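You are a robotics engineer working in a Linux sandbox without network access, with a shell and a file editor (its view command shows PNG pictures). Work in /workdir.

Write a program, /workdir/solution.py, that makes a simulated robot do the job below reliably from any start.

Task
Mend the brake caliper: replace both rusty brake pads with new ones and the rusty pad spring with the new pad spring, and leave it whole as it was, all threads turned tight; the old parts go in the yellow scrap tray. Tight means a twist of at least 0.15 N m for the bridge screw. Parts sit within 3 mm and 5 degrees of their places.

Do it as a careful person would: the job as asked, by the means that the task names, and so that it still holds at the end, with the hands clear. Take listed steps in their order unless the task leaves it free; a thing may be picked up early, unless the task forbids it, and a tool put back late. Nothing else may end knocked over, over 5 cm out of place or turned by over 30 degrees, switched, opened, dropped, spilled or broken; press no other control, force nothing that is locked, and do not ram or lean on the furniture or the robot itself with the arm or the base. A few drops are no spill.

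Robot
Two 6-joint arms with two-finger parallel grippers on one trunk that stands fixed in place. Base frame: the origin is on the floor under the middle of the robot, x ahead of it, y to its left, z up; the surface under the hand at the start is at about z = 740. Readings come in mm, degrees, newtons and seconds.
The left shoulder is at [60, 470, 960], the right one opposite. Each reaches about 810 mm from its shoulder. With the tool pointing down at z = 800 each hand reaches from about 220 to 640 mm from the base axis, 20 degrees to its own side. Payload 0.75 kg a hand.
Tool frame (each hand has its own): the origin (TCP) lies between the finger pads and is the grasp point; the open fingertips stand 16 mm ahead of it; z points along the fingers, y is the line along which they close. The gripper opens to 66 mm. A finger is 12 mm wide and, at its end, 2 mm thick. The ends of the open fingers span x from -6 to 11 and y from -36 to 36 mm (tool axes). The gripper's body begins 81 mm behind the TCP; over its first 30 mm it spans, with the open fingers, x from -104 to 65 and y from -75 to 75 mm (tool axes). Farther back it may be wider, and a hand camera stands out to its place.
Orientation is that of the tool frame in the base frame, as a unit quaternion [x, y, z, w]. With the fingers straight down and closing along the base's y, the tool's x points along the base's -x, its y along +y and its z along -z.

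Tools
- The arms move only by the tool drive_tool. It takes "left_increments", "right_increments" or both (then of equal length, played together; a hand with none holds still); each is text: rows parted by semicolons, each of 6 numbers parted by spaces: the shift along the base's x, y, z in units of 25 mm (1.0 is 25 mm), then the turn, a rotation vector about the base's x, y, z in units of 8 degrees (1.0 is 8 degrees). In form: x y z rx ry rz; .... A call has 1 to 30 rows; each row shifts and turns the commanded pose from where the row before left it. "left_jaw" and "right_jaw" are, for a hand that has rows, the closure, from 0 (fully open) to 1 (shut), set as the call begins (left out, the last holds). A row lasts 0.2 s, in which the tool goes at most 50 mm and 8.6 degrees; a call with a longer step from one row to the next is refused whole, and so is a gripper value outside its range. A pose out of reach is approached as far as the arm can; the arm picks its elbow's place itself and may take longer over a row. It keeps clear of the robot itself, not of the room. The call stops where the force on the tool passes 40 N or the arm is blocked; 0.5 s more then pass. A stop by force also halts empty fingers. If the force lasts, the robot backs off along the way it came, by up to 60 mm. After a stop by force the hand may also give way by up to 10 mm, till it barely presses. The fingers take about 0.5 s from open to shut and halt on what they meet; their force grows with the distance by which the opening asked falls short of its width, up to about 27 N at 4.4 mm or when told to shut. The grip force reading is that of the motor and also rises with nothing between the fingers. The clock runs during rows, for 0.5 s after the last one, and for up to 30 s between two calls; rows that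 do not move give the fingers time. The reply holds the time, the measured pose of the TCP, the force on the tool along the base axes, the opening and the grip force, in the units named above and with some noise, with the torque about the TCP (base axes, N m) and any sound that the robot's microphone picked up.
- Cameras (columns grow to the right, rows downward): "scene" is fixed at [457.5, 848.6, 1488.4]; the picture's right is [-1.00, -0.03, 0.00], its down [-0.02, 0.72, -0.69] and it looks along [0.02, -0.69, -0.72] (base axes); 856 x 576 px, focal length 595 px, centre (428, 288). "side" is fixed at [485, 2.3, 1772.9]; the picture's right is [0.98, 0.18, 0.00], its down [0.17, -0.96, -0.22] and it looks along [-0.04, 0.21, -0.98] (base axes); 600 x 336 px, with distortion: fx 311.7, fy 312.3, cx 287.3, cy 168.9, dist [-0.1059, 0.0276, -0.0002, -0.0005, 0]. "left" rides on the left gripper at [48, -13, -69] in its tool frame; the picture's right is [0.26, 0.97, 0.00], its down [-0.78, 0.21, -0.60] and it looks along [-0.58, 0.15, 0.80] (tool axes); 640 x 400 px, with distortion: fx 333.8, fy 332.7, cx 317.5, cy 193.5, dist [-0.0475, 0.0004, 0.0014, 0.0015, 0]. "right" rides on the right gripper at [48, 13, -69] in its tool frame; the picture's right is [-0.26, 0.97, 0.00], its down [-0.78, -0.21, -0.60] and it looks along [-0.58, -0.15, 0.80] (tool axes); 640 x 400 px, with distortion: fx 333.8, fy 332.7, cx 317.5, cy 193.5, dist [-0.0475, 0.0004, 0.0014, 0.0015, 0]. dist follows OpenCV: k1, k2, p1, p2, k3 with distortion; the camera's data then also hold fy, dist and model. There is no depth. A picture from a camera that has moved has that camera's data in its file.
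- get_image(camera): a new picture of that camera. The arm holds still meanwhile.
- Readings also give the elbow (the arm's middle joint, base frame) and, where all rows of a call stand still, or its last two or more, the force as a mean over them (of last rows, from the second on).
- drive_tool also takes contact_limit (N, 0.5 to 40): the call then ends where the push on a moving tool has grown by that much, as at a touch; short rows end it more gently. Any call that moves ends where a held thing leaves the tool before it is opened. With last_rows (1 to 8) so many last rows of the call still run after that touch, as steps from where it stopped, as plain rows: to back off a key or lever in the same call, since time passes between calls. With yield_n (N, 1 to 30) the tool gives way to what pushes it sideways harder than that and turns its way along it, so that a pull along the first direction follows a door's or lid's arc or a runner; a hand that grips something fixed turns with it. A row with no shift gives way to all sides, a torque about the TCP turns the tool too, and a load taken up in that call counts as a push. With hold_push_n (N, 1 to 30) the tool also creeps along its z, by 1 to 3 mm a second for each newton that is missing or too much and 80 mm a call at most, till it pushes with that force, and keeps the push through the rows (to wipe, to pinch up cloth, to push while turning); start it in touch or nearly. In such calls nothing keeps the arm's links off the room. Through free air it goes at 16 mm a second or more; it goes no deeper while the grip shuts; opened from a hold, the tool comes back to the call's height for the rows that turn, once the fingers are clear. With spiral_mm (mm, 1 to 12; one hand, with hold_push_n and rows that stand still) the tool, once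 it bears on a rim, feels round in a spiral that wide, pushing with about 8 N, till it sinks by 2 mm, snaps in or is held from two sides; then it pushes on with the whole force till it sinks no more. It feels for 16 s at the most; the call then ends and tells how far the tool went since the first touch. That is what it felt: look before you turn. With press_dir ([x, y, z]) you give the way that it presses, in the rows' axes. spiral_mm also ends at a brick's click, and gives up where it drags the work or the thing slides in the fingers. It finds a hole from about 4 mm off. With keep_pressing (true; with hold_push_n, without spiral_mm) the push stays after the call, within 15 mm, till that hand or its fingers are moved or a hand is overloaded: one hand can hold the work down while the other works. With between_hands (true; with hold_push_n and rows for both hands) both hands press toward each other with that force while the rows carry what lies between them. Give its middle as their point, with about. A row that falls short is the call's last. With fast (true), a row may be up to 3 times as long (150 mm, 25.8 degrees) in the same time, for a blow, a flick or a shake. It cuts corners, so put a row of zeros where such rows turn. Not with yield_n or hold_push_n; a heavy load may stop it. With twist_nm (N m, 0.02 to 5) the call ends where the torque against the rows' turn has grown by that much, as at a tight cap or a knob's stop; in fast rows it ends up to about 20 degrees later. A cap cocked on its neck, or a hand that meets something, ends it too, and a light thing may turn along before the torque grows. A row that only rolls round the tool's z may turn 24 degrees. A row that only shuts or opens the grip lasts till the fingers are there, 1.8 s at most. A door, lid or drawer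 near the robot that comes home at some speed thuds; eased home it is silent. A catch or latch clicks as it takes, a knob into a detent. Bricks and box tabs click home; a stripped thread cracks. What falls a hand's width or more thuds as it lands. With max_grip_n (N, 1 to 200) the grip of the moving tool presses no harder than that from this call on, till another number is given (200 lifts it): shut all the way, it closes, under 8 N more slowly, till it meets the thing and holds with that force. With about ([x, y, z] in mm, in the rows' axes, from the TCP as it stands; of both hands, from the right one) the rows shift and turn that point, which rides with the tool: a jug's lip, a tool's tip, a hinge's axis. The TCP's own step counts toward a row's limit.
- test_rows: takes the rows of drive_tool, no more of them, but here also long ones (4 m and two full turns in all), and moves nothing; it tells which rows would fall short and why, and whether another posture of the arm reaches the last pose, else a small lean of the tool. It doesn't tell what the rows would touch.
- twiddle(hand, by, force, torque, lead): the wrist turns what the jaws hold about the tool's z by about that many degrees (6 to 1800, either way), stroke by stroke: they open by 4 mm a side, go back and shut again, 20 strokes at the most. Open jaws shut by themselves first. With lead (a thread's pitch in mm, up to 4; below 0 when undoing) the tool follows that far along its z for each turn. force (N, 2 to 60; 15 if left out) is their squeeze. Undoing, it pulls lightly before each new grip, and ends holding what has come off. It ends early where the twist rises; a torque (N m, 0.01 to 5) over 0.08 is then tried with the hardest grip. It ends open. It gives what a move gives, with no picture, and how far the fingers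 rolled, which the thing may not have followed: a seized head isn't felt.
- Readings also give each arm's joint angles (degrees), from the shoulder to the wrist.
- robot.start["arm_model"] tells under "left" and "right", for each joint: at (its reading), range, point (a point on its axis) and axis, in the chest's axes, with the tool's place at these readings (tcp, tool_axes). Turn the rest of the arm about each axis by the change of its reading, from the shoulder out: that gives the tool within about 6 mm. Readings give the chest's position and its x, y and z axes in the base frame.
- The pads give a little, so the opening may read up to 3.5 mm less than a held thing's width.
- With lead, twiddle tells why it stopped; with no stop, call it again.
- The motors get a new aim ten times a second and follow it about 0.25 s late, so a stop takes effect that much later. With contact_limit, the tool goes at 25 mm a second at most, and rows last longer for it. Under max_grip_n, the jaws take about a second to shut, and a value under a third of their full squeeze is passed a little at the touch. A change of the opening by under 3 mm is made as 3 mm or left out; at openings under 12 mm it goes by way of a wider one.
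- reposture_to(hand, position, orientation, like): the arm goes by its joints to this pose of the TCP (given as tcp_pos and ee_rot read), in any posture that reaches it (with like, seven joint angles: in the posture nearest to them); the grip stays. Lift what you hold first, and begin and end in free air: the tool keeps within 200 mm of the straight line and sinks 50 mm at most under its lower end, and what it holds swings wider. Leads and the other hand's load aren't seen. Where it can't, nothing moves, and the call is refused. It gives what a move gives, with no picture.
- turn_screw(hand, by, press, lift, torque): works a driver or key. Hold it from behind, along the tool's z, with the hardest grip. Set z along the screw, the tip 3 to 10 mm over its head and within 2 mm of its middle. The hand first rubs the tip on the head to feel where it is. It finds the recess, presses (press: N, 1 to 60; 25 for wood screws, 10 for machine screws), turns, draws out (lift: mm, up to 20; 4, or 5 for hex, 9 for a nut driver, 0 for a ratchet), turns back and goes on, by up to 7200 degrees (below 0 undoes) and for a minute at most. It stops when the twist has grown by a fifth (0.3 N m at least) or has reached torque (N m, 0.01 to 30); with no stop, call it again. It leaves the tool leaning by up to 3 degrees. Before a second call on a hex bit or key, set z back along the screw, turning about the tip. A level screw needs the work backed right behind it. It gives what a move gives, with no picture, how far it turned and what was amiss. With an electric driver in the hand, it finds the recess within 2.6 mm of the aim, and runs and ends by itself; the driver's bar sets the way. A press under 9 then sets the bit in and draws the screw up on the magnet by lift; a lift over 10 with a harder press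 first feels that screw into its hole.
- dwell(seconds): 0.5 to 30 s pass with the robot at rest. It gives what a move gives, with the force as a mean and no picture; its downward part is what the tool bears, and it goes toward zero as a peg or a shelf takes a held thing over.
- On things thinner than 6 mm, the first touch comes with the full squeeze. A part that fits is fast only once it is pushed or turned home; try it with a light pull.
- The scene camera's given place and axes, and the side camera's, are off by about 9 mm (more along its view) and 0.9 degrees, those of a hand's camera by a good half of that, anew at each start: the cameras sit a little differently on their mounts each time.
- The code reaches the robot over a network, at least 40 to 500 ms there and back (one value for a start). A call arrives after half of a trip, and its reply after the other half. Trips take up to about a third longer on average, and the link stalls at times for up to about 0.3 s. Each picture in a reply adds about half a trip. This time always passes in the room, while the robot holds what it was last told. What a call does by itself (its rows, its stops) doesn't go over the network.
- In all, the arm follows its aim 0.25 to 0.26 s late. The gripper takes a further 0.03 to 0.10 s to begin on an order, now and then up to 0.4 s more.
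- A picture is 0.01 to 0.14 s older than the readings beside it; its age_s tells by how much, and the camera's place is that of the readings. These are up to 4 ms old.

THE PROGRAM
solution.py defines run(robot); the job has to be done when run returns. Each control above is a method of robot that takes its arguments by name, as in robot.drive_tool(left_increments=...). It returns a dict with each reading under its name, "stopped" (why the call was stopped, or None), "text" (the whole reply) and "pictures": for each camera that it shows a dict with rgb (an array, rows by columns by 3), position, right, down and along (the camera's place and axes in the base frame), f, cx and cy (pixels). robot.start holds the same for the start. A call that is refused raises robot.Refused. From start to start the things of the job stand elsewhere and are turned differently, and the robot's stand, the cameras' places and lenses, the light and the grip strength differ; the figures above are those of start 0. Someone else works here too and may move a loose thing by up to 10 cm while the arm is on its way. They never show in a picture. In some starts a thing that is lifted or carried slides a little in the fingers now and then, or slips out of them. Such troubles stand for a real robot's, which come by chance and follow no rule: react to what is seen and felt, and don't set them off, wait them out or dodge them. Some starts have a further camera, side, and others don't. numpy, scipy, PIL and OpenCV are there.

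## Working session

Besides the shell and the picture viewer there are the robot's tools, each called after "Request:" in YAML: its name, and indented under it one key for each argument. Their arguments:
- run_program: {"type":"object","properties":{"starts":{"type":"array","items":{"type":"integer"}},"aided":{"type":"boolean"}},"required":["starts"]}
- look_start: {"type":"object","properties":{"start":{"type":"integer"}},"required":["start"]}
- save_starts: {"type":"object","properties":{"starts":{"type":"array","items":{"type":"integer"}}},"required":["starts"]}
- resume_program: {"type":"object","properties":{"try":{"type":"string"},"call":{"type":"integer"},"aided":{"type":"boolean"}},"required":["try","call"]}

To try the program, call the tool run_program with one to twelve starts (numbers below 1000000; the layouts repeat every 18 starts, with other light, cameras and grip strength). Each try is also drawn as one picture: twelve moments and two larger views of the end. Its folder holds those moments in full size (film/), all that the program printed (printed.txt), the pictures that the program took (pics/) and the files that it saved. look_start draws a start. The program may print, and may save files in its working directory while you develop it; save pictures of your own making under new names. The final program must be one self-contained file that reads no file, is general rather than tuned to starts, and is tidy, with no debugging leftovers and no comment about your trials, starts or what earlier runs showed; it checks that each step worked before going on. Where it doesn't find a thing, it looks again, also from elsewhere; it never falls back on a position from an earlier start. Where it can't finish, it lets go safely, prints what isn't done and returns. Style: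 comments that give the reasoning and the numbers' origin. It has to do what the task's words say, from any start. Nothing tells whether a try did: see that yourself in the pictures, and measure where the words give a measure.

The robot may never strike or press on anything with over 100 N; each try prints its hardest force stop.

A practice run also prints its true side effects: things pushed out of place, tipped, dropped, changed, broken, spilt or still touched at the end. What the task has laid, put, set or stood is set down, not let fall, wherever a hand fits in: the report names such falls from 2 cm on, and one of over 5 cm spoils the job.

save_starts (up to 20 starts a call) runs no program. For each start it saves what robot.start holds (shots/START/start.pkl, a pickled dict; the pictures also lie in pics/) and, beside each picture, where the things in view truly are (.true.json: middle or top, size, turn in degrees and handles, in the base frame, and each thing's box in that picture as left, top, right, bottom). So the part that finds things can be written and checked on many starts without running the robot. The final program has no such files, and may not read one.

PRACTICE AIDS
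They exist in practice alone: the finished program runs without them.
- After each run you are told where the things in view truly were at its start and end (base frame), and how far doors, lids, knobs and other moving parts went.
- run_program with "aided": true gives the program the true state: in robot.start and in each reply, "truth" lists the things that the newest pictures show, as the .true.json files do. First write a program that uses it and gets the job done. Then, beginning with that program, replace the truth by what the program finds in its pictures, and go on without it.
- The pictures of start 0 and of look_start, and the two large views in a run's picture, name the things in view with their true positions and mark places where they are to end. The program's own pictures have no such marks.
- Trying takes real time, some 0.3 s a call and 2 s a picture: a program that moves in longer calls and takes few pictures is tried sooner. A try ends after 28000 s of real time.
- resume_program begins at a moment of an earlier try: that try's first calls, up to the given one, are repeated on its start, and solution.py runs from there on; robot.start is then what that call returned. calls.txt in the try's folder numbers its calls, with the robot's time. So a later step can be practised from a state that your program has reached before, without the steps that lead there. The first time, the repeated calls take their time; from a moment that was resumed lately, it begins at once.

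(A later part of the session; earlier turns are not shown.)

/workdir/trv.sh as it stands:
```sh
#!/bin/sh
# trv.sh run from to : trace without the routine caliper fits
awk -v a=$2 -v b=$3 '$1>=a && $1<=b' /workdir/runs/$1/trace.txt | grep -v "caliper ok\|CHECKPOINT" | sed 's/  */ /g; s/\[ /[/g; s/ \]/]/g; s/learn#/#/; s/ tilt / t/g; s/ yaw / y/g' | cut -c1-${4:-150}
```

```bash
cd /workdir && F='rack NO\|key NO\|caliper NO\|tray NO\|tray ok\|rack ok\|key ok'; ./trv.sh 060_start149 955 973 150 | grep -v "$F"; echo; ./trv.sh 060_start151 845 862 150 | grep -v "$F"; echo; ./trv.sh 060_start154 830 847 150 | grep -v "$F"; echo;  ./trv.sh 058_start124 812 828 150 | grep -v "$F"
```

```text
 955 2052 #308 p186 r new spring ok 155/0.88 d 0.8/0.9 at [3.4 0.2 125.3] y-180 t14 ERR [-0.6 -0.8 0.3] y0 t15
 957 2055 settle True 2 [-0.9 0.7 -0.2 -0.1 -0.1 0.2]
 958 2057 lower 1.0 [-0.1 0.7 -1. -0.2 0.3 0.]
 959 2058 lower 0.5 [-2.5 2.9 -0.5 0. 0.1 0.1]
 960 2061 lower 1.8 [-1.5 2.7 -1.8 0. 0.4 -0.1]
 962 2063 settle True 2 [-0.2 -0.7 0.6 0.1 0.4 -0.2]
 965 2068 lower 4.3 [-2.2 -2.2 -4.3 -0.8 1.2 -0.1]
 965 2068 release at [2.3 2.1 100.6] y-180 t1 ERR [-1.7 1.1 -24.4] y0 t15 lead [-0.3 2.1 0.4 0.8 0. -0.2]
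 971 2076 #310 p187 r new spring ok 149/0.96 d 4.7/4.8 at [1.1 2.2 100.3] y-180 t5 ERR [0.1 -0.8 0.3] y0 t4
 973 2083 #311 p188 r new spring ok 124/0.95 d 0.4/0.4 at [1. 2.3 100.3] y-180 t4 ERR [-0. -0.7 0.3] y0 t4
 973 2083 ## the new spring sits askew; trying again
 973 2083 pick new spring right w 20 x0.0 lean 20 [50. 55. 53. -17. 57. 58.] at [1. 2.3 100.3] y-180 t4 ERR [-0. -0.7 0.3] y0 t4

 846 1721 settle True 1 [-0.2 -0.5 0.5 0.2 -0.3 0.2]
 847 1721 #267 p169 l new spring ok 153/0.87 d 0.4/0.5 at [1.6 0.3 123.5] y179 t14 ERR [-0.4 -0.7 0.5] y-1 t15
 847 1721 settle True 0 [-0.3 -0.3 0.5 0. -0.5 0.5]
 848 1723 lower -0.7 [-1. -0.1 0.7 -0. 0.2 -0.3]
 849 1724 lower 0.1 [-3.3 -2. -0.1 0. 0.1 -0.2]
 850 1727 lower 1.8 [-2.2 -1.1 -1.8 -0.1 0.3 -0.1]
 851 1728 settle True 1 [-0.3 0.8 -1.1 -0.1 -0.1 -0.2]
 854 1733 lower 4.7 [-2.8 2.8 -4.7 0.7 1. 0.2]
 854 1733 release at [2.7 -2.7 101.] y180 t1 ERR [0.7 -3.7 -22.] y-0 t15 lead [0.3 1.9 1. -0.5 -0.4 -0.]
 860 1739 #269 p170 l new spring ok 144/0.95 d 4.9/4.7 at [1.5 -2.7 100.1] y179 t5 ERR [0.5 0.3 0.1] y-1 t4
 862 1743 #270 p171 l new spring ok 108/0.98 d 0.2/0.3 at [1.5 -2.8 100.1] y180 t5 ERR [0.5 0.2 0.1] y-0 t4
 862 1743 ## the new spring sits askew; trying again
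 862 1743 pick new spring left w 20 x0.0 lean 20 [-51. 56. 52. 19. 57. -53.] at [1.5 -2.8 100.1] y180 t5 ERR [0.5 0.2 0.1] y-0 t4

 830 1539 lower -0.5 [-1.6 -1.8 0.5 0.2 0.4 -0.1]
 836 1544 settle False 6 [0.9 -0.4 1.3 0. 0.5 -0.4]
 839 1548 lower 4.8 [-1.5 3.3 -4.8 0.8 0.9 0.5]
 839 1548 release at [1.5 -3.3 101.2] y-0 t1 ERR [-0.5 -4.3 -20.8] y-0 t14 lead [0.4 2. 0.8 -0. -0.3 -0.4]
 845 1553 #214 p146 l new spring ok 88/0.92 d 4.8/3.7 at [2.1 -3.5 98.8] y-1 t4 ERR [1.1 0.5 -1.2] y0 t4
 847 1556 #215 p147 l new spring ok 98/0.99 d 0.7/0.5 at [1.8 -3.5 99.3] y-1 t4 ERR [0.8 0.5 -0.7] y0 t4
 847 1556 ## the new spring sits askew; trying again
 847 1556 pick new spring left w 20 x0.0 lean 16 [-47. 57. 49. 7. 62. -52.] at [1.8 -3.5 99.3] y-1 t4 ERR [0.8 0.5 -0.7] y0 t4

 812 1541 settle True 1 [-0.7 0.2 -1.6 -0.2 -0.1 0.1]
 813 1542 lower -3.1 [2. 0.2 3.1 0.3 -0. 0.3]
 814 1543 lower -0.0 [-2.8 1.7 0. -0.1 0.3 0.3]
 815 1546 lower -0.3 [-1.4 2.2 0.3 0.3 0.3 0.3]
 817 1548 settle True 2 [-0.5 -0.7 0.7 0.4 0.3 0.2]
 820 1552 lower 4.3 [-2. -2.1 -4.3 -0.4 0.8 0.3]
 820 1552 release at [2.1 1.8 100.5] y180 t1 ERR [0.1 1.8 -23.5] y-0 t14 lead [-0.3 1.7 1.4 0.5 -1. -0.5]
 826 1557 #214 p140 r new spring ok 108/0.94 d 3.7/4.5 at [0.9 1.4 99.4] y-180 t4 ERR [-0.1 -0.6 -0.6] y0 t4
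 828 1563 #215 p141 r new spring ok 116/0.98 d 1.5/0.3 at [0.5 1.7 100.] y-180 t4 ERR [-0.5 -0.3 0.] y0 t4
 828 1563 ## the new spring sits askew; trying again
 828 1563 pick new spring right w 20 x0.0 lean 21 [51. 56. 52. -19. 58. 57.] at [0.5 1.7 100.] y-180 t4 ERR [-0.5 -0.3 0.] y0 t4
```

```bash
cd /workdir && wc -l src/*.py && cat build.sh bd.sh && cat src/j_job.py
```

```text
   114 src/a_geom.py
    93 src/b_shape.py
   148 src/c_parts.py
   407 src/d_see.py
   253 src/e_arm.py
   135 src/f_cell.py
   277 src/g_move.py
   434 src/h_hand.py
   191 src/i_screw.py
   525 src/j_job.py
  2577 total
#!/bin/bash
# usage: build.sh main.py  -> solution.py
cd /workdir; cat src/*.py $@ > solution.py; python3 -m py_compile solution.py
#!/bin/sh
# bd.sh ["run/ckNN run/ckNN ..."|-] [STOP_AFTER]
cd /workdir; cat src/*.py x_dev.py $X > solution.py
if [ -n "$1" ] && [ "$1" != "-" ]; then echo "RESUME = ['/workdir/runs/%s.pkl' % p for p in '$1'.split()]" >> solution.py
  for p in $1; do k=$(echo $p | sed 's/.*ck0*//'); echo $p $(grep "CHECKPOINT ${k:-0}\$" runs/${p%/*}/trace.txt | awk '{print $1}'); done; fi
[ -n "$2" ] && echo "STOP_AFTER = $2" >> solution.py
python3 -c "import ast;ast.parse(open('solution.py').read())"


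# ---------------------------------------------------------------------------------------------
# The job.
# ---------------------------------------------------------------------------------------------

def make_pad(name, plate):
    # The tab is 4.7 thick and stands 12 mm over the deck; the fingertips stop 2.5 mm above that.
    grips = pinches((-4.65, 0, 22.5), EX, 4.5, 10)
    # A pad that lies flat can be stood up by the edges of its tab, or only moved by its body.
    makeshifts = [*all_round([(-4.65, 0, 21), (-4.65, 0, 24)], EY, 27.5, 12, 1),
                  *all_round([(-4.65, 0, 26)], EX, 4.5, 10, 1),
                  *all_round([(0, y, z) for y in (-30, 0, 30) for z in (-22, 3)], EX, 13.5, 12, 2),
                  *all_round([(x, y, -9) for x in (-3, 3) for y in (-25, 25)], EZ, 45.4, 12, 3)]
    return Part(name, pad_shape(plate), plate, 360, 64, grips, makeshifts,
                [(rot_y(90), 25), (rot_y(-90), 30)])


def make_spring(name, paint):
    # By the sides of its hump; across its ends only if it cannot be reached otherwise.
    grips = pinches((0, 0, 3.5), EY, 20, 10) + pinches((0, 0, 4), EX, 37.3, 10, 4)
    # A skew grip turns the spring square to the fingers as they shut.
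    makeshifts = [grip for axis, width, skews in ((EY, 20, (0, 15, -15, 28, -28, 40, -40)), (EX, 37.3, (0, 20, -20)))
                  for skew in skews for slant in (-16, -8, 0, 8, 16) for along in ((-10, 0, 10) if width == 20 else (0,))
                  for grip in pinches(rot_z(90) @ axis * along + EZ * 3, rot_z(skew) @ axis, width,
                                      12 + (skew / 11) ** 2, 1 + abs(skew) / 10 + (slant / 7) ** 2 + width // 30, slant)]
    makeshifts += [*all_round([(0, -9, 6), (0, 9, 6)], EX, 37.3, 10, 2),
                   *all_round([(x, 0, z) for x in (-12, 12) for z in (8, 11)], EY, 18.5, 12, 2),
                   *all_round([(0, -29, .4), (0, 29, .4)], EX, 37.3, 10, 3, (8, 5), 15)]
    # From its back it is taken by one wing and turned until it stands on the other, past upright;
    # let go, it tips over the right way up.
    tilts = [(rot_x(side * angle), angle / 3) for angle in (25, 45, 60, 67, 74) for side in (1, -1)]
    return Part(name, spring_shape(paint), paint, 180, 28, grips, makeshifts, [*tilts, (rot_x(180), 50)])


def make_bridge():
    # By its middle; or beyond the pads' tabs, if it has come down askew and leaves no gap beside one.
    grips = pinches((0, 0, 9.5), EX, 25.2, 7) + pinches((0, -30, 9.5), EX, 25.2, 7, 4)
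    return Part("bridge", bridge_shape(), YELLOW, 180, 0, grips, [])


def hinged(angle, tilt=0., lift=0.):
    """The bridge in the caliper's axes: swung about the hinge screw, its far end tilted up, and lifted."""
    return pose((0, SCREW_SPAN, DECK + lift), rot_z(angle) @ rot_x(-tilt)) @ pose((0, -SCREW_SPAN, 0))


def hinged_aloft(angle):
    """As far up as the hinge's play allows; the loose screw's tip is then 7 mm over its bush."""
    return hinged(angle, 9, 3)


def hinged_at_rest(angle):
    """Beside the caliper, the bridge rocks on the rim of its foot and droops by the same play."""
    return hinged(angle) if abs(wrapped(angle)) < 45 else hinged(angle, -8, 2)


PAD_SEATS = [pose((side * PAD_SEAT, 0, PAD_HEIGHT), rot_z(90 + 90 * side)) for side in (-1, 1)]
SPRING_SEATS = [pose((0, 0, SPRING_SEAT), rot_z(yaw)) for yaw in (0, 180)]
RACK_SLOTS = [pose((x, 0, 36)) for x in (-27, 27)]
SCREW_SEATS = [pose((0, side * SCREW_SPAN, HEAD_SEAT)) for side in (1, -1)]


class Job(Handler):
    def __init__(self, robot):
        self.caliper = Thing("caliper", caliper_shape(), RED, resting(0, 180))
        self.rack = Thing("rack", rack_shape(), BLUE, resting(0, 180))
        self.key = Thing("hex key", key_shape(), GREEN, resting(0, 360))
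        self.tray = Thing("scrap tray", tray_shape(), YELLOW, resting(0, 180))
        self.bridge = make_bridge()
        self.screws = self.hinge, self.far_screw = [Thing(name, screw_shape()) for name in ("hinge screw", "far screw")]
        self.old_pads = [make_pad("rusty pad", RUST) for _ in range(2)]
        self.new_pads = [make_pad("new pad", BLUE) for _ in range(2)]
        self.old_spring, self.new_spring = make_spring("rusty spring", RUST), make_spring("new spring", STEEL)
        self.unsure, self.retakes, self.bridge_stuck = [], [], False
        for parts, seats in (([self.old_spring, self.new_spring], SPRING_SEATS),
                             (self.old_pads + self.new_pads, PAD_SEATS)):
            for part in parts:
                part.niches += [(self.caliper, seat) for seat in seats]
        for pad in self.new_pads:
            pad.niches += [(self.rack, slot @ pose(rotation=rot_z(yaw))) for slot in RACK_SLOTS for yaw in (0, 180)]
        super().__init__(robot, [self.caliper, self.rack, self.key, self.tray, self.bridge, *self.screws,
                                 *self.old_pads, *self.new_pads, self.old_spring, self.new_spring])

    def steps(self):
        return [("find the parts", self.survey),
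                ("undo the far screw", lambda: Spinner(self, self.far_screw).undo()),
                ("loosen the hinge screw", lambda: Spinner(self, self.hinge).undo(wholly=False)),
                ("swing the bridge aside", self.open_window),
                ("scrap the rusty spring", lambda: self.scrap(self.old_spring)),
                ("scrap the first rusty pad", lambda: self.scrap(self.old_pads[0])),
                ("scrap the second rusty pad", lambda: self.scrap(self.old_pads[1])),
                ("fit the first new pad", lambda: self.fit_pad(1)),
                ("fit the second new pad", lambda: self.fit_pad(2)),
                ("fit the new spring", self.fit_spring),
                ("swing the bridge back", self.close_bridge),
                ("drop the far screw into its hole", lambda: Spinner(self, self.far_screw).centre()),
                ("tighten the far screw", lambda: self.tighten(self.far_screw)),
                ("tighten the hinge screw", lambda: self.tighten(self.hinge))]

    def attempt(self, step):
        """Runs a step. After a mishap it frees the hand and begins that step again."""
        for tries_left in range(15, -1, -1):
            try:
                self.free_hand()
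                if self.caliper.known() and not self.bridge.known():
                    self.see_bridge()
                return step()
            except Trouble as trouble:
                if isinstance(trouble, Lost):
                    self.forget(trouble.thing)
                if not tries_left:
                    raise
                print("  %s; trying again" % trouble)

    def free_hand(self):
        """Sets down what the hand holds, or draws it back from what it is at."""
        arm = self.busy
        if arm and arm.held is self.bridge:
            self.lay_bridge(arm)
        elif arm and arm.held:
            self.check_hold(arm)
            self.put_aside(arm)
        elif arm and self.room(arm.place(), arm.gap, self.scenery()) < 5:
            arm.open_to(max(arm.gap, 20))
            arm.glide(backed(arm.place(), 30), 5)

    def let_down(self):
        """The last resort for a held part: straight down onto whatever is below, and let go."""
        arm = self.busy
        if arm and arm.held:
            for _ in range(25):
                if arm.lower(raised(arm.place(), -12), 6, presses=(2,)) > 6:
                    break
            self.release(arm, None, arm.held.place(), spread(5, 5))

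    def withdraw(self):
        """Leaves the hands empty and clear of the work, however the job has ended."""
        for action in (self.free_hand, self.let_down, lambda: self.use(None)):
            try:
                action()
            except Trouble as trouble:
                print("  %s" % trouble)

    def need(self, thing):
        """Looks for a thing unless its place is known."""
        fallen = isinstance(thing, Part) and thing.last is not None
        if not (thing.known() or (fallen and self.locate(thing)) or self.find(thing, 6 if fallen else 30)):
            raise Trouble("the %s is nowhere to be seen" % thing.name)

    def locate(self, part):
        """Finds a part that has fallen or been moved, whichever way up and wherever it has come to rest."""
        # Rust on rust shows few edges, so there the search is believed; in the caliper only once,
        # since the grip will tell.
        believed = [self.tray, self.caliper][:2 - part.doubted] if part.paint == RUST else []
        part.doubted = True
        self.widen(self.tray, standing(8, 2))   # it is light, and what falls may shift it
        for point in islice(self.leads(part), 5):
            guesses = []
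            # What shows in the tray may be other scrap that has toppled, so it is tried last.
            for place in sorted(self.whereabouts(part, point), key=self.in_tray):
                self.lay(part, place)
                share = sum(self.inspect(part, 190, bearing) for bearing in (-50, 50))
                if share > .8 or (share and self.inspect(part, 190)):
                    return True
                guesses += [place] * (part.base in believed)
                self.put(part, None, None, SURE)
                if guesses and not self.in_tray(place):
                    break
            if guesses:
                self.lay(part, guesses[0])
                return True
        return False

    def lay(self, part, place):
        """Believes a part at a pose: in or on a fixture that it touches, else on the bench."""
        touched = [base for base in (self.caliper, self.rack)
                   if base.shape.clearance(carry(inv(base.place()) @ place, part.shape.spots)).min() < 3]
        base = self.tray if self.in_tray(place) else touched[0] if touched else None
        flat = level(place, [rest for rest, _ in part.stances])
        if base:
            self.put(part, base, inv(base.place()) @ place, spread(2, 3))
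        elif abs(place - flat)[2, 3] < 4 and angle_between(place[2, :3], flat[2, :3]) < 6:
            self.put(part, None, flat, upright_doubt(flat, 2, 2) + spread(.4, 1))
        else:
            self.put(part, None, place, spread(2, 3))

    def in_tray(self, place):
        return self.tray.known() and (abs(carry(inv(self.tray.place()), place[:3, 3])) < (72, 97, 55)).all()

    def seated(self, part, seats):
        """Whether a part sits within the task's 3 mm and 5 degrees, less what the pictures may err."""
        if part.base is not self.caliper:
            return False
        misses = [change_between(seat, part.on(self.caliper)) for seat in seats]
        return any(norm(miss[:3]) < 2.7 and norm(miss[3:]) < 4.3 for miss in misses)

    def survey(self):
        for arm in self.arms:
            self.learn_fingers(Picture(self.robot.start["pictures"][arm.side]), arm)
        for arm in self.arms:
            self.go(arm, PARKED)
        for part, seat in [(self.bridge, hinged(0)), *zip(self.screws, SCREW_SEATS),
                           *zip(self.old_pads, PAD_SEATS), (self.old_spring, SPRING_SEATS[0])]:
            self.put(part, self.caliper, seat, SURE)
        self.need(self.caliper)
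        # Its two ends are alike. The one nearer to a shoulder is to be the hinge, and is called +y.
        places = [self.caliper.place() @ pose(rotation=rot_z(yaw)) for yaw in (0, 180)]
        place = min(places, key=lambda each: min(norm((each @ SCREW_SEATS[0])[:3, 3] - arm.shoulder)
                                                 for arm in self.arms))
        self.put(self.caliper, None, level(place, self.caliper.rests), standing(10, 3))
        # Views from several sides tell each arm's joint errors apart.
        for arm in sorted(self.arms, key=lambda each: each is not self.busy):
            seen = [self.inspect(self.caliper, distance, bearing, [arm], [self.bridge])
                    for distance, bearing in ((300, 0), (230, -70), (200, 70), (180, 140), (180, -130))]
            if np.count_nonzero(seen) < 2:
                raise Lost(self.caliper, "does not show to the %s hand" % arm.side)
        for pad, slot in zip(self.new_pads, RACK_SLOTS):
            self.put(pad, self.rack, slot, SURE)
        self.need(self.rack)
        self.sort_out(self.rack, self.new_pads, 200, spread(.4, .4), spread((.7, 1.5, .5), 1))
        # The key is only kept clear of. Its block is as grey as the bench; two holes show which way it runs.
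        if self.key.known() or self.find(self.key, tries=8):
            self.sort_out(self.key, [self.key], 270, standing(2, 4), standing(2, 3))
            self.inspect(self.key, 270)
        self.need(self.new_spring)
        self.need(self.tray)
        self.floor = BENCH

    def sort_out(self, fixture, things, distance, play, doubt):
        """Tells which way round things stand that look much alike either way, by which outline fits better."""
        agreed = np.zeros((len(things), 2))
        for bearing in (-60, 60):
            self.inspect(fixture, distance, bearing)
            arm = self.busy
            picture = self.snap(arm)
            for k, flip in np.ndindex(agreed.shape):
                thing, place = things[k], things[k].place() @ pose(rotation=rot_z(180 * flip))
                agreed[k, flip] += fit(picture, arm.camera(), [(thing.shape, place)], self.scenery(arm, [thing]),
                                       play, place[:3, 3]).count
        for thing, flip in zip(things, agreed.argmax(1)):
            self.put(thing, thing.base, thing.local @ motion(thing.errors) @ pose(rotation=rot_z(180 * flip)), doubt)

    def take(self, part, places, lift, care=1., extra=0.):
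        """Gets a part into a hand that can bring it to one of the places, by way of the bench if need be."""
        self.open_window()
        for _ in range(6):
            self.need(part)
            cost, arm, grip, relay = self.plan(part, places, lift, care, extra)
            if np.isinf(cost):
                if not self.any_grips(part) and self.overhang(self.bridge.on(self.caliper), part) > 3:
                    self.swing_away(part)
                self.bring_out(part)
                continue
< truncated lines 276-283 >
... or been struck, it has only swung about its screw."""
        if self.bridge.known() and self.inspect(self.bridge, 180, 70):
            return
        self.forget(self.bridge)
        witnesses = self.witnesses(self.hinge.place()[:3, 3])
        local = max(map(hinged_at_rest, range(-180, 180, 3)),
                    key=lambda each: presence(witnesses, self.bridge.shape, YELLOW, self.caliper.place() @ each))
        self.put(self.bridge, self.caliper, local, spread(3, 4))
        if not sum(self.inspect(self.bridge, 200, bearing) for bearing in (-50, 50)):
            raise Lost(self.bridge, "does not show on its screw")

    def swing_bridge(self, goals, extra=0.):
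        """Lifts the bridge and swings it to whichever of these angles suits an arm best. Returns that arm."""
        bridge, start = self.bridge, yaw_of(self.bridge.on(self.caliper))
        arcs = [np.linspace(start, goal, int(abs(goal - start) / 4) + 2) for goal in goals]
        places = [self.caliper.place() @ np.array([*map(hinged_aloft, arc), hinged_at_rest(arc[-1])]) for arc in arcs]
        costs = np.array([self.strains(bridge.grips, each, 0).max(1) + len(each) / 25 for each in places])
        costs += self.taking(bridge, bridge.grips)[:, 0] / 2 + np.reshape(extra, (-1, 1, 1))
        _, index = cheapest(costs, lambda k, a, g: self.clear(bridge, places[k][-1], bridge.grips[g]))
        if index is None:
            raise Lost(bridge, "lies where no hand can swing it")
        arc, arm, grip = arcs[index[0]], self.arms[index[1]], bridge.grips[index[2]]
        self.put(self.far_screw, bridge, raised(SCREW_SEATS[1], -DECK), SURE)
        self.grasp(arm, bridge, grip)
        tools = [self.carrying(arm, self.caliper.place() @ hinged_aloft(angle)) for angle in arc]
        for press in (1, 3, 5):
            arm.glide(raised(tools[0], press), 2, touching=True)
            if arm.miss(tools[0])[2] < 1:
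                break
        self.bridge_stuck = arm.miss(tools[0])[2] > 3.5
        if self.bridge_stuck:
            raise Stuck("the bridge does not lift")
        # The push upward is kept, since the arm sags as it moves on.
        arm.follow(arm.path_through([raised(tool, 1.5) for tool in tools[1:]]), touching=True)
        if norm(arm.miss(tools[-1])[:2]) > 8:
            raise Trouble("the bridge does not swing freely")
        return arm

    def lay_bridge(self, arm):
        """Lets the bridge down at the angle that it has."""
        local = hinged_at_rest(yaw_of(self.bridge.on(self.caliper)))
        arm.lower(self.carrying(arm, self.caliper.place() @ local), 2, presses=(0, 2))
        self.release(arm, self.caliper, local, spread(2, 3))

    def overhang(self, local, part):
        """A cost for how far the bridge, in this pose, stands in the way of a hand that comes for a part."""
        points = carry(self.caliper.place() @ local, self.bridge.shape.spots[::5])
        return 10 * max(0, 1 - norm((points - part.place()[:3, 3])[:, :2], axis=1).min() / 90)

    def swing_away(self, part):
        """Swings the bridge off the window, and out of the way of a part."""
        self.see_bridge()
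        if self.bridge_stuck and self.bridge_seated():
            # It did not lift before, so a screw may not be out far enough.
            self.stand_far_screw()
            Spinner(self, self.far_screw).undo()
            Spinner(self, self.hinge).undo(wholly=False)
        goals = [sense * angle for sense in (1, -1) for angle in range(140, 221, 20)]
        self.lay_bridge(self.swing_bridge(goals, [self.overhang(hinged(goal), part) for goal in goals]))
        self.see_bridge()

    def open_window(self):
        """The bridge is not carried off, since its loose screws would scatter if it slipped. Swung by
        130 degrees or more, it leaves 8 mm beside the pads."""
        for _ in range(3):
            if abs(yaw_of(self.bridge.on(self.caliper))) > 130:
                return
            self.swing_away(self.new_spring)
        raise Trouble("the bridge does not stay clear of the window")

    def tray_places(self, part, strays):
        """Poses on the tray's floor, 12 mm from its wall, and a cost for each: scrap goes near the wall,
        which leaves room for the rest, and keeps 15 mm from other scrap."""
        spots = np.array([pose((x, y, TRAY_FLOOR - BENCH), rot_z(yaw)) for x in range(-48, 49, 16)
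                          for y in range(-72, 73, 18) for yaw in range(0, 360, 20)])
        places = np.concatenate([spots @ flat for flat in part.flats])
        points = np.array([carry(place, part.shape.spots[::8])[:, :2] for place in places])
        inside = (abs(points) < (63, 88)).all((1, 2))
        taken = np.vstack([[1000, 0, 0], *strays, *(carry(other.on(self.tray), other.shape.spots[::3])
                                                    for other in self.things
                                                    if other.base is self.tray and other is not part)])
        crowding = (1 - KDTree(taken[:, :2]).query(points[inside])[0].min(1) / 15).clip(0)
        return self.tray.place() @ places[inside], 30 * crowding + .5 - abs(places[inside, 0, 3]) / 100

    def check_tray(self, picture, arm):
        """From too near for its outline, the tray's paint has to show where it should, or it is looked
        for anew. Returns points on its floor where scrap lies that has been moved or has toppled."""
        rays = picture.rays(picture.grid.reshape(-1, 2))
        paints = first_hit(arm.camera(), rays, self.scenery(arm))[1].reshape(picture.grid.shape[:2])
        yellow, rusty = picture.paint[[YELLOW, RUST], 2::4, 2::4] > .5
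        expected, plain = paints == YELLOW, ~rusty & ~np.isin(paints, (RUST, DIM))
        if (expected & yellow & plain).sum() < .7 * ((expected | yellow) & plain).sum():
            self.forget(self.tray)
            self.need(self.tray)
            return ()
        rays = rays[ndimage.binary_erosion(expected & rusty, iterations=2).ravel()]
        return carry(inv(self.tray.place()), on_plane(arm.camera(), rays, BENCH + TRAY_FLOOR + 3))

    def scrap(self, part):
        self.need(self.tray)
        self.need(part)
        if part.base is self.tray:
            if not part.dropped:
                return
            # It fell in, and may lean on the wall or on other scrap: it is laid down like the rest.
            self.retakes.append(part)
            if self.retakes.count(part) > 6:
                self.unsure.append("the %s fell into the tray and was left as it lay" % part.name)
                return
        if not self.inspect(self.tray, 300):
            raise Lost(self.tray, "is not where it was")
        # A held part hides much of the tray, so the empty hand looks into it as well.
        strays = [*self.check_tray(self.snap(self.busy), self.busy),
                  *(carry(inv(self.tray.place()), snag) for snag in self.snags)]
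        places, extra = self.tray_places(part, strays)
        arm = self.take(part, places, 50, extra=extra)
        place = self.best_place(arm, places, 50, extra)
        self.bring_over(arm, place, 50)
        places, extra = self.tray_places(part, [*strays, *self.check_tray(self.check_hold(arm, self.tray), arm)])
        place = self.best_place(arm, places, 50, extra + norm(places - place, axis=(1, 2)) / 100)
        self.set_down(arm, self.tray, inv(self.tray.place()) @ place)

    def fit_pad(self, count):
        """Sees to it that so many new pads are seated."""
        for pad in self.new_pads:
            self.need(pad)
        pads = [pad for pad in self.new_pads if not self.seated(pad, PAD_SEATS)]
        if len(pads) <= 2 - count:
            return
        places = self.caliper.place() @ np.array(
            [seat for seat in PAD_SEATS if not any(self.seated(pad, [seat]) for pad in self.new_pads)])
        # A pad that has gone astray comes first; else the pairing that strains the arms least.
        pads.sort(key=lambda pad: (pad.base is not self.caliper, pad.base is self.rack))
        if len(pads) == 2 and pads[0].base is self.rack:
            costs = [sum(self.plan(pad, place[None], pad.draw, 2)[0] for pad, place in zip(order, places))
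                     for order in (pads, pads[::-1])]
            pads, places = pads[::1 if costs[0] < costs[1] else -1], places[:1]
        arm = self.take(pads[0], places, pads[0].draw, 2)
        seat = self.hover(arm, places, 70)
        # The window is 2 mm longer than the pad; the slot beside the disc 1.5 mm wider.
        out = EX * np.sign(seat[0, 3])
        self.corner_first(arm, seat, EY, 41, 52, 10, [
            (6, -4.5, -3.5 * out, 1), (-7, -4.5, -3.5 * out, 1), (-7, 4.5, 3 * out, 1), (-10, 5.5, 3 * out, .3),
            (-16, 3.5, 3 * out, 0), (-30, 1, 3 * out, 0), (-48, 0, out, 0)])
        self.seat(arm, seat)

    def fit_spring(self):
        self.need(self.new_spring)
        if self.seated(self.new_spring, SPRING_SEATS):
            return
        places = self.caliper.place() @ np.array(SPRING_SEATS)
        arm = self.take(self.new_spring, places, 28, 2)
        seat = self.hover(arm, places, 35)
        # It passes between the tabs, 18 mm above its seat, with 1.8 mm to spare on either side.
        self.corner_first(arm, seat, EX, 19, 18, 15, [
            (5, -3.5, ORIGIN, 1), (-5, -3.5, ORIGIN, 1), (-5, 4, ORIGIN, 1), (-9, 3.5, ORIGIN, 0)])
        arm.settle(self.carrying(arm, raised(self.caliper.place() @ seat, 9)), 1, 2)
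        self.seat(arm, seat)

    def hover(self, arm, places, height):
        """Brings the held part over the seat that suits its grip, by way of a place from which both
        show well. Returns that seat in the caliper's axes."""
        seat = inv(self.caliper.place()) @ self.best_place(arm, places, height)
        for back in (45, 0):
            tool = backed(self.carrying(arm, raised(self.caliper.place() @ seat, height)), back)
            if arm.joints_for(tool) is not None:
                self.travel(arm, tool)
                self.check_hold(arm, self.caliper)
        self.best_place(arm, self.caliper.place() @ seat[None], height)     # it may have slid on the way
        return seat

    def corner_first(self, arm, seat, along, half, rim, tilt, stages):
        """Enters a close opening with one lower corner, then slides to that end and levels out.

        The arm's aim scatters by more than the play, but a tilted part has several mm of it.
        Each stage gives that corner's height over the rim, its shift toward its own end, a
        further shift, and the share of the tilt that is left. All is in the caliper's axes."""
        def tool(end, height, shift, aside, tilted):
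            corner = seat[:3, 3] + end * half + bottom
            local = turned(seat, np.cross(EZ, end) * tilt * tilted, corner)
            return self.carrying(arm, self.caliper.place() @ shifted(local, end * shift + aside + EZ * (rim + height)))

        bottom = EZ * arm.held.shape.corners[:, 2].min()
        ends = sorted((along, -along), key=lambda each: arm.strain(tool(each, *stages[0])))
        if arm.strain(tool(ends[1], *stages[0])) > 6:
            ends[1] = ends[0]
        for end in (ends[0], ends[0], ends[1]):
            arm.glide(tool(end, *stages[0]), 5)
            arm.settle(tool(end, *stages[0]), 1.2, 2, carry(arm.held.on(arm), bottom))
            self.check_hold(arm, self.caliper)
            lowest = carry(arm.held.on(arm), bottom)
            arm.settle(tool(end, *stages[0]), 1.2, 2, lowest)
            if all(arm.lower(tool(end, *stage), 2.5, lowest, (0, 3)) < 3.5 for stage in stages[1:]):
                return
            arm.glide(raised(arm.place(), arm.miss(tool(end, *stages[0]))[2] + 10), 4)
            self.check_hold(arm, self.caliper)
        raise Trouble("the %s does not go into the caliper" % arm.held.name)

    def seat(self, arm, seat):
        """Lowers the part until it bears."""
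        part = arm.held
        high = arm.lower(self.carrying(arm, self.caliper.place() @ seat), 1)
        if high > 5:
            arm.glide(raised(arm.place(), part.draw), 4)
            raise Trouble("the %s does not reach its seat" % part.name)
        self.leave_in(arm, seat)

    def leave_in(self, arm, seat):
        """Lets the part go, and measures how it sits."""
        part = arm.held
        self.release(arm, self.caliper, seat, spread(1.5, 2.5))
        if not sum([self.sees(arm, part, .3), self.inspect(part, 170, 60, [arm])]):
            raise Lost(part, "does not show in its seat")
        if not self.seated(part, [seat]):
            raise Trouble("the %s sits askew" % part.name)

    def close_bridge(self):
        self.see_bridge()
        # If it would not lift for another try, the far screw has found its thread already.
        caught = self.bridge_stuck and abs(yaw_of(self.bridge.on(self.caliper))) < 3
        if not (caught or self.bridge_seated()):
            arm = self.swing_bridge((-360, 0, 360))

            def tool(*posture):
                return self.carrying(arm, self.caliper.place() @ hinged(*posture))

            self.check_hold(arm, self.caliper)
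            arm.approach(tool(0, 7, 3), 2, .8, 1.5, tries=3)
            arm.lower(tool(0), 1, presses=(1, 3))
            # Its hollow foot goes over a bush 4 mm high with 0.5 mm of play; a degree is 2 mm there.
            angles = np.outer((1, 1.5, 2), np.sin(np.radians(range(30, 361, 30)))).ravel()
            arm.follow(arm.path_through([tool(angle, -1, -3) for angle in angles]), touching=True)
            self.release(arm, self.caliper, hinged(0), spread(1.5, 2))
            if not (self.sees(arm, self.bridge, .3) + self.inspect(self.bridge, 170, 90, [arm])
                    and self.bridge_seated()):
                raise Trouble("the bridge does not sit down")
        self.put(self.bridge, self.caliper, hinged(0), spread(.5, .5))
        self.stand_far_screw()

    def bridge_seated(self):
        """Whether both feet are down; on top of its bush, one would stand 4 mm high."""
        feet = carry(self.bridge.on(self.caliper) @ inv(hinged(0)), [seat[:3, 3] for seat in SCREW_SEATS])
        return self.seated(self.bridge, [hinged(0)]) and feet[:, 2].max() < HEAD_SEAT + 2.3

    def stand_far_screw(self):
        """With the bridge down, the far screw stands loose on its thread."""
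        self.put(self.far_screw, self.caliper, raised(SCREW_SEATS[1], SCREW_FREE), spread(.3, 1))

    def tighten(self, screw):
        if not Spinner(self, screw).tighten():
            self.unsure.append("the twist on the %s read too low" % screw.name)


def run(robot):
    job = Job(robot)
    steps = job.steps()
    try:
        while steps:
            print(steps[0][0])
            job.attempt(steps[0][1])
            steps.pop(0)
        print("Not done: %s." % "; ".join(job.unsure) if job.unsure else "The caliper is mended.")
    except Trouble as trouble:
        print("Stopped, since %s. Not done: %s." % (trouble, "; ".join(name for name, _ in steps)))
    job.withdraw()
```

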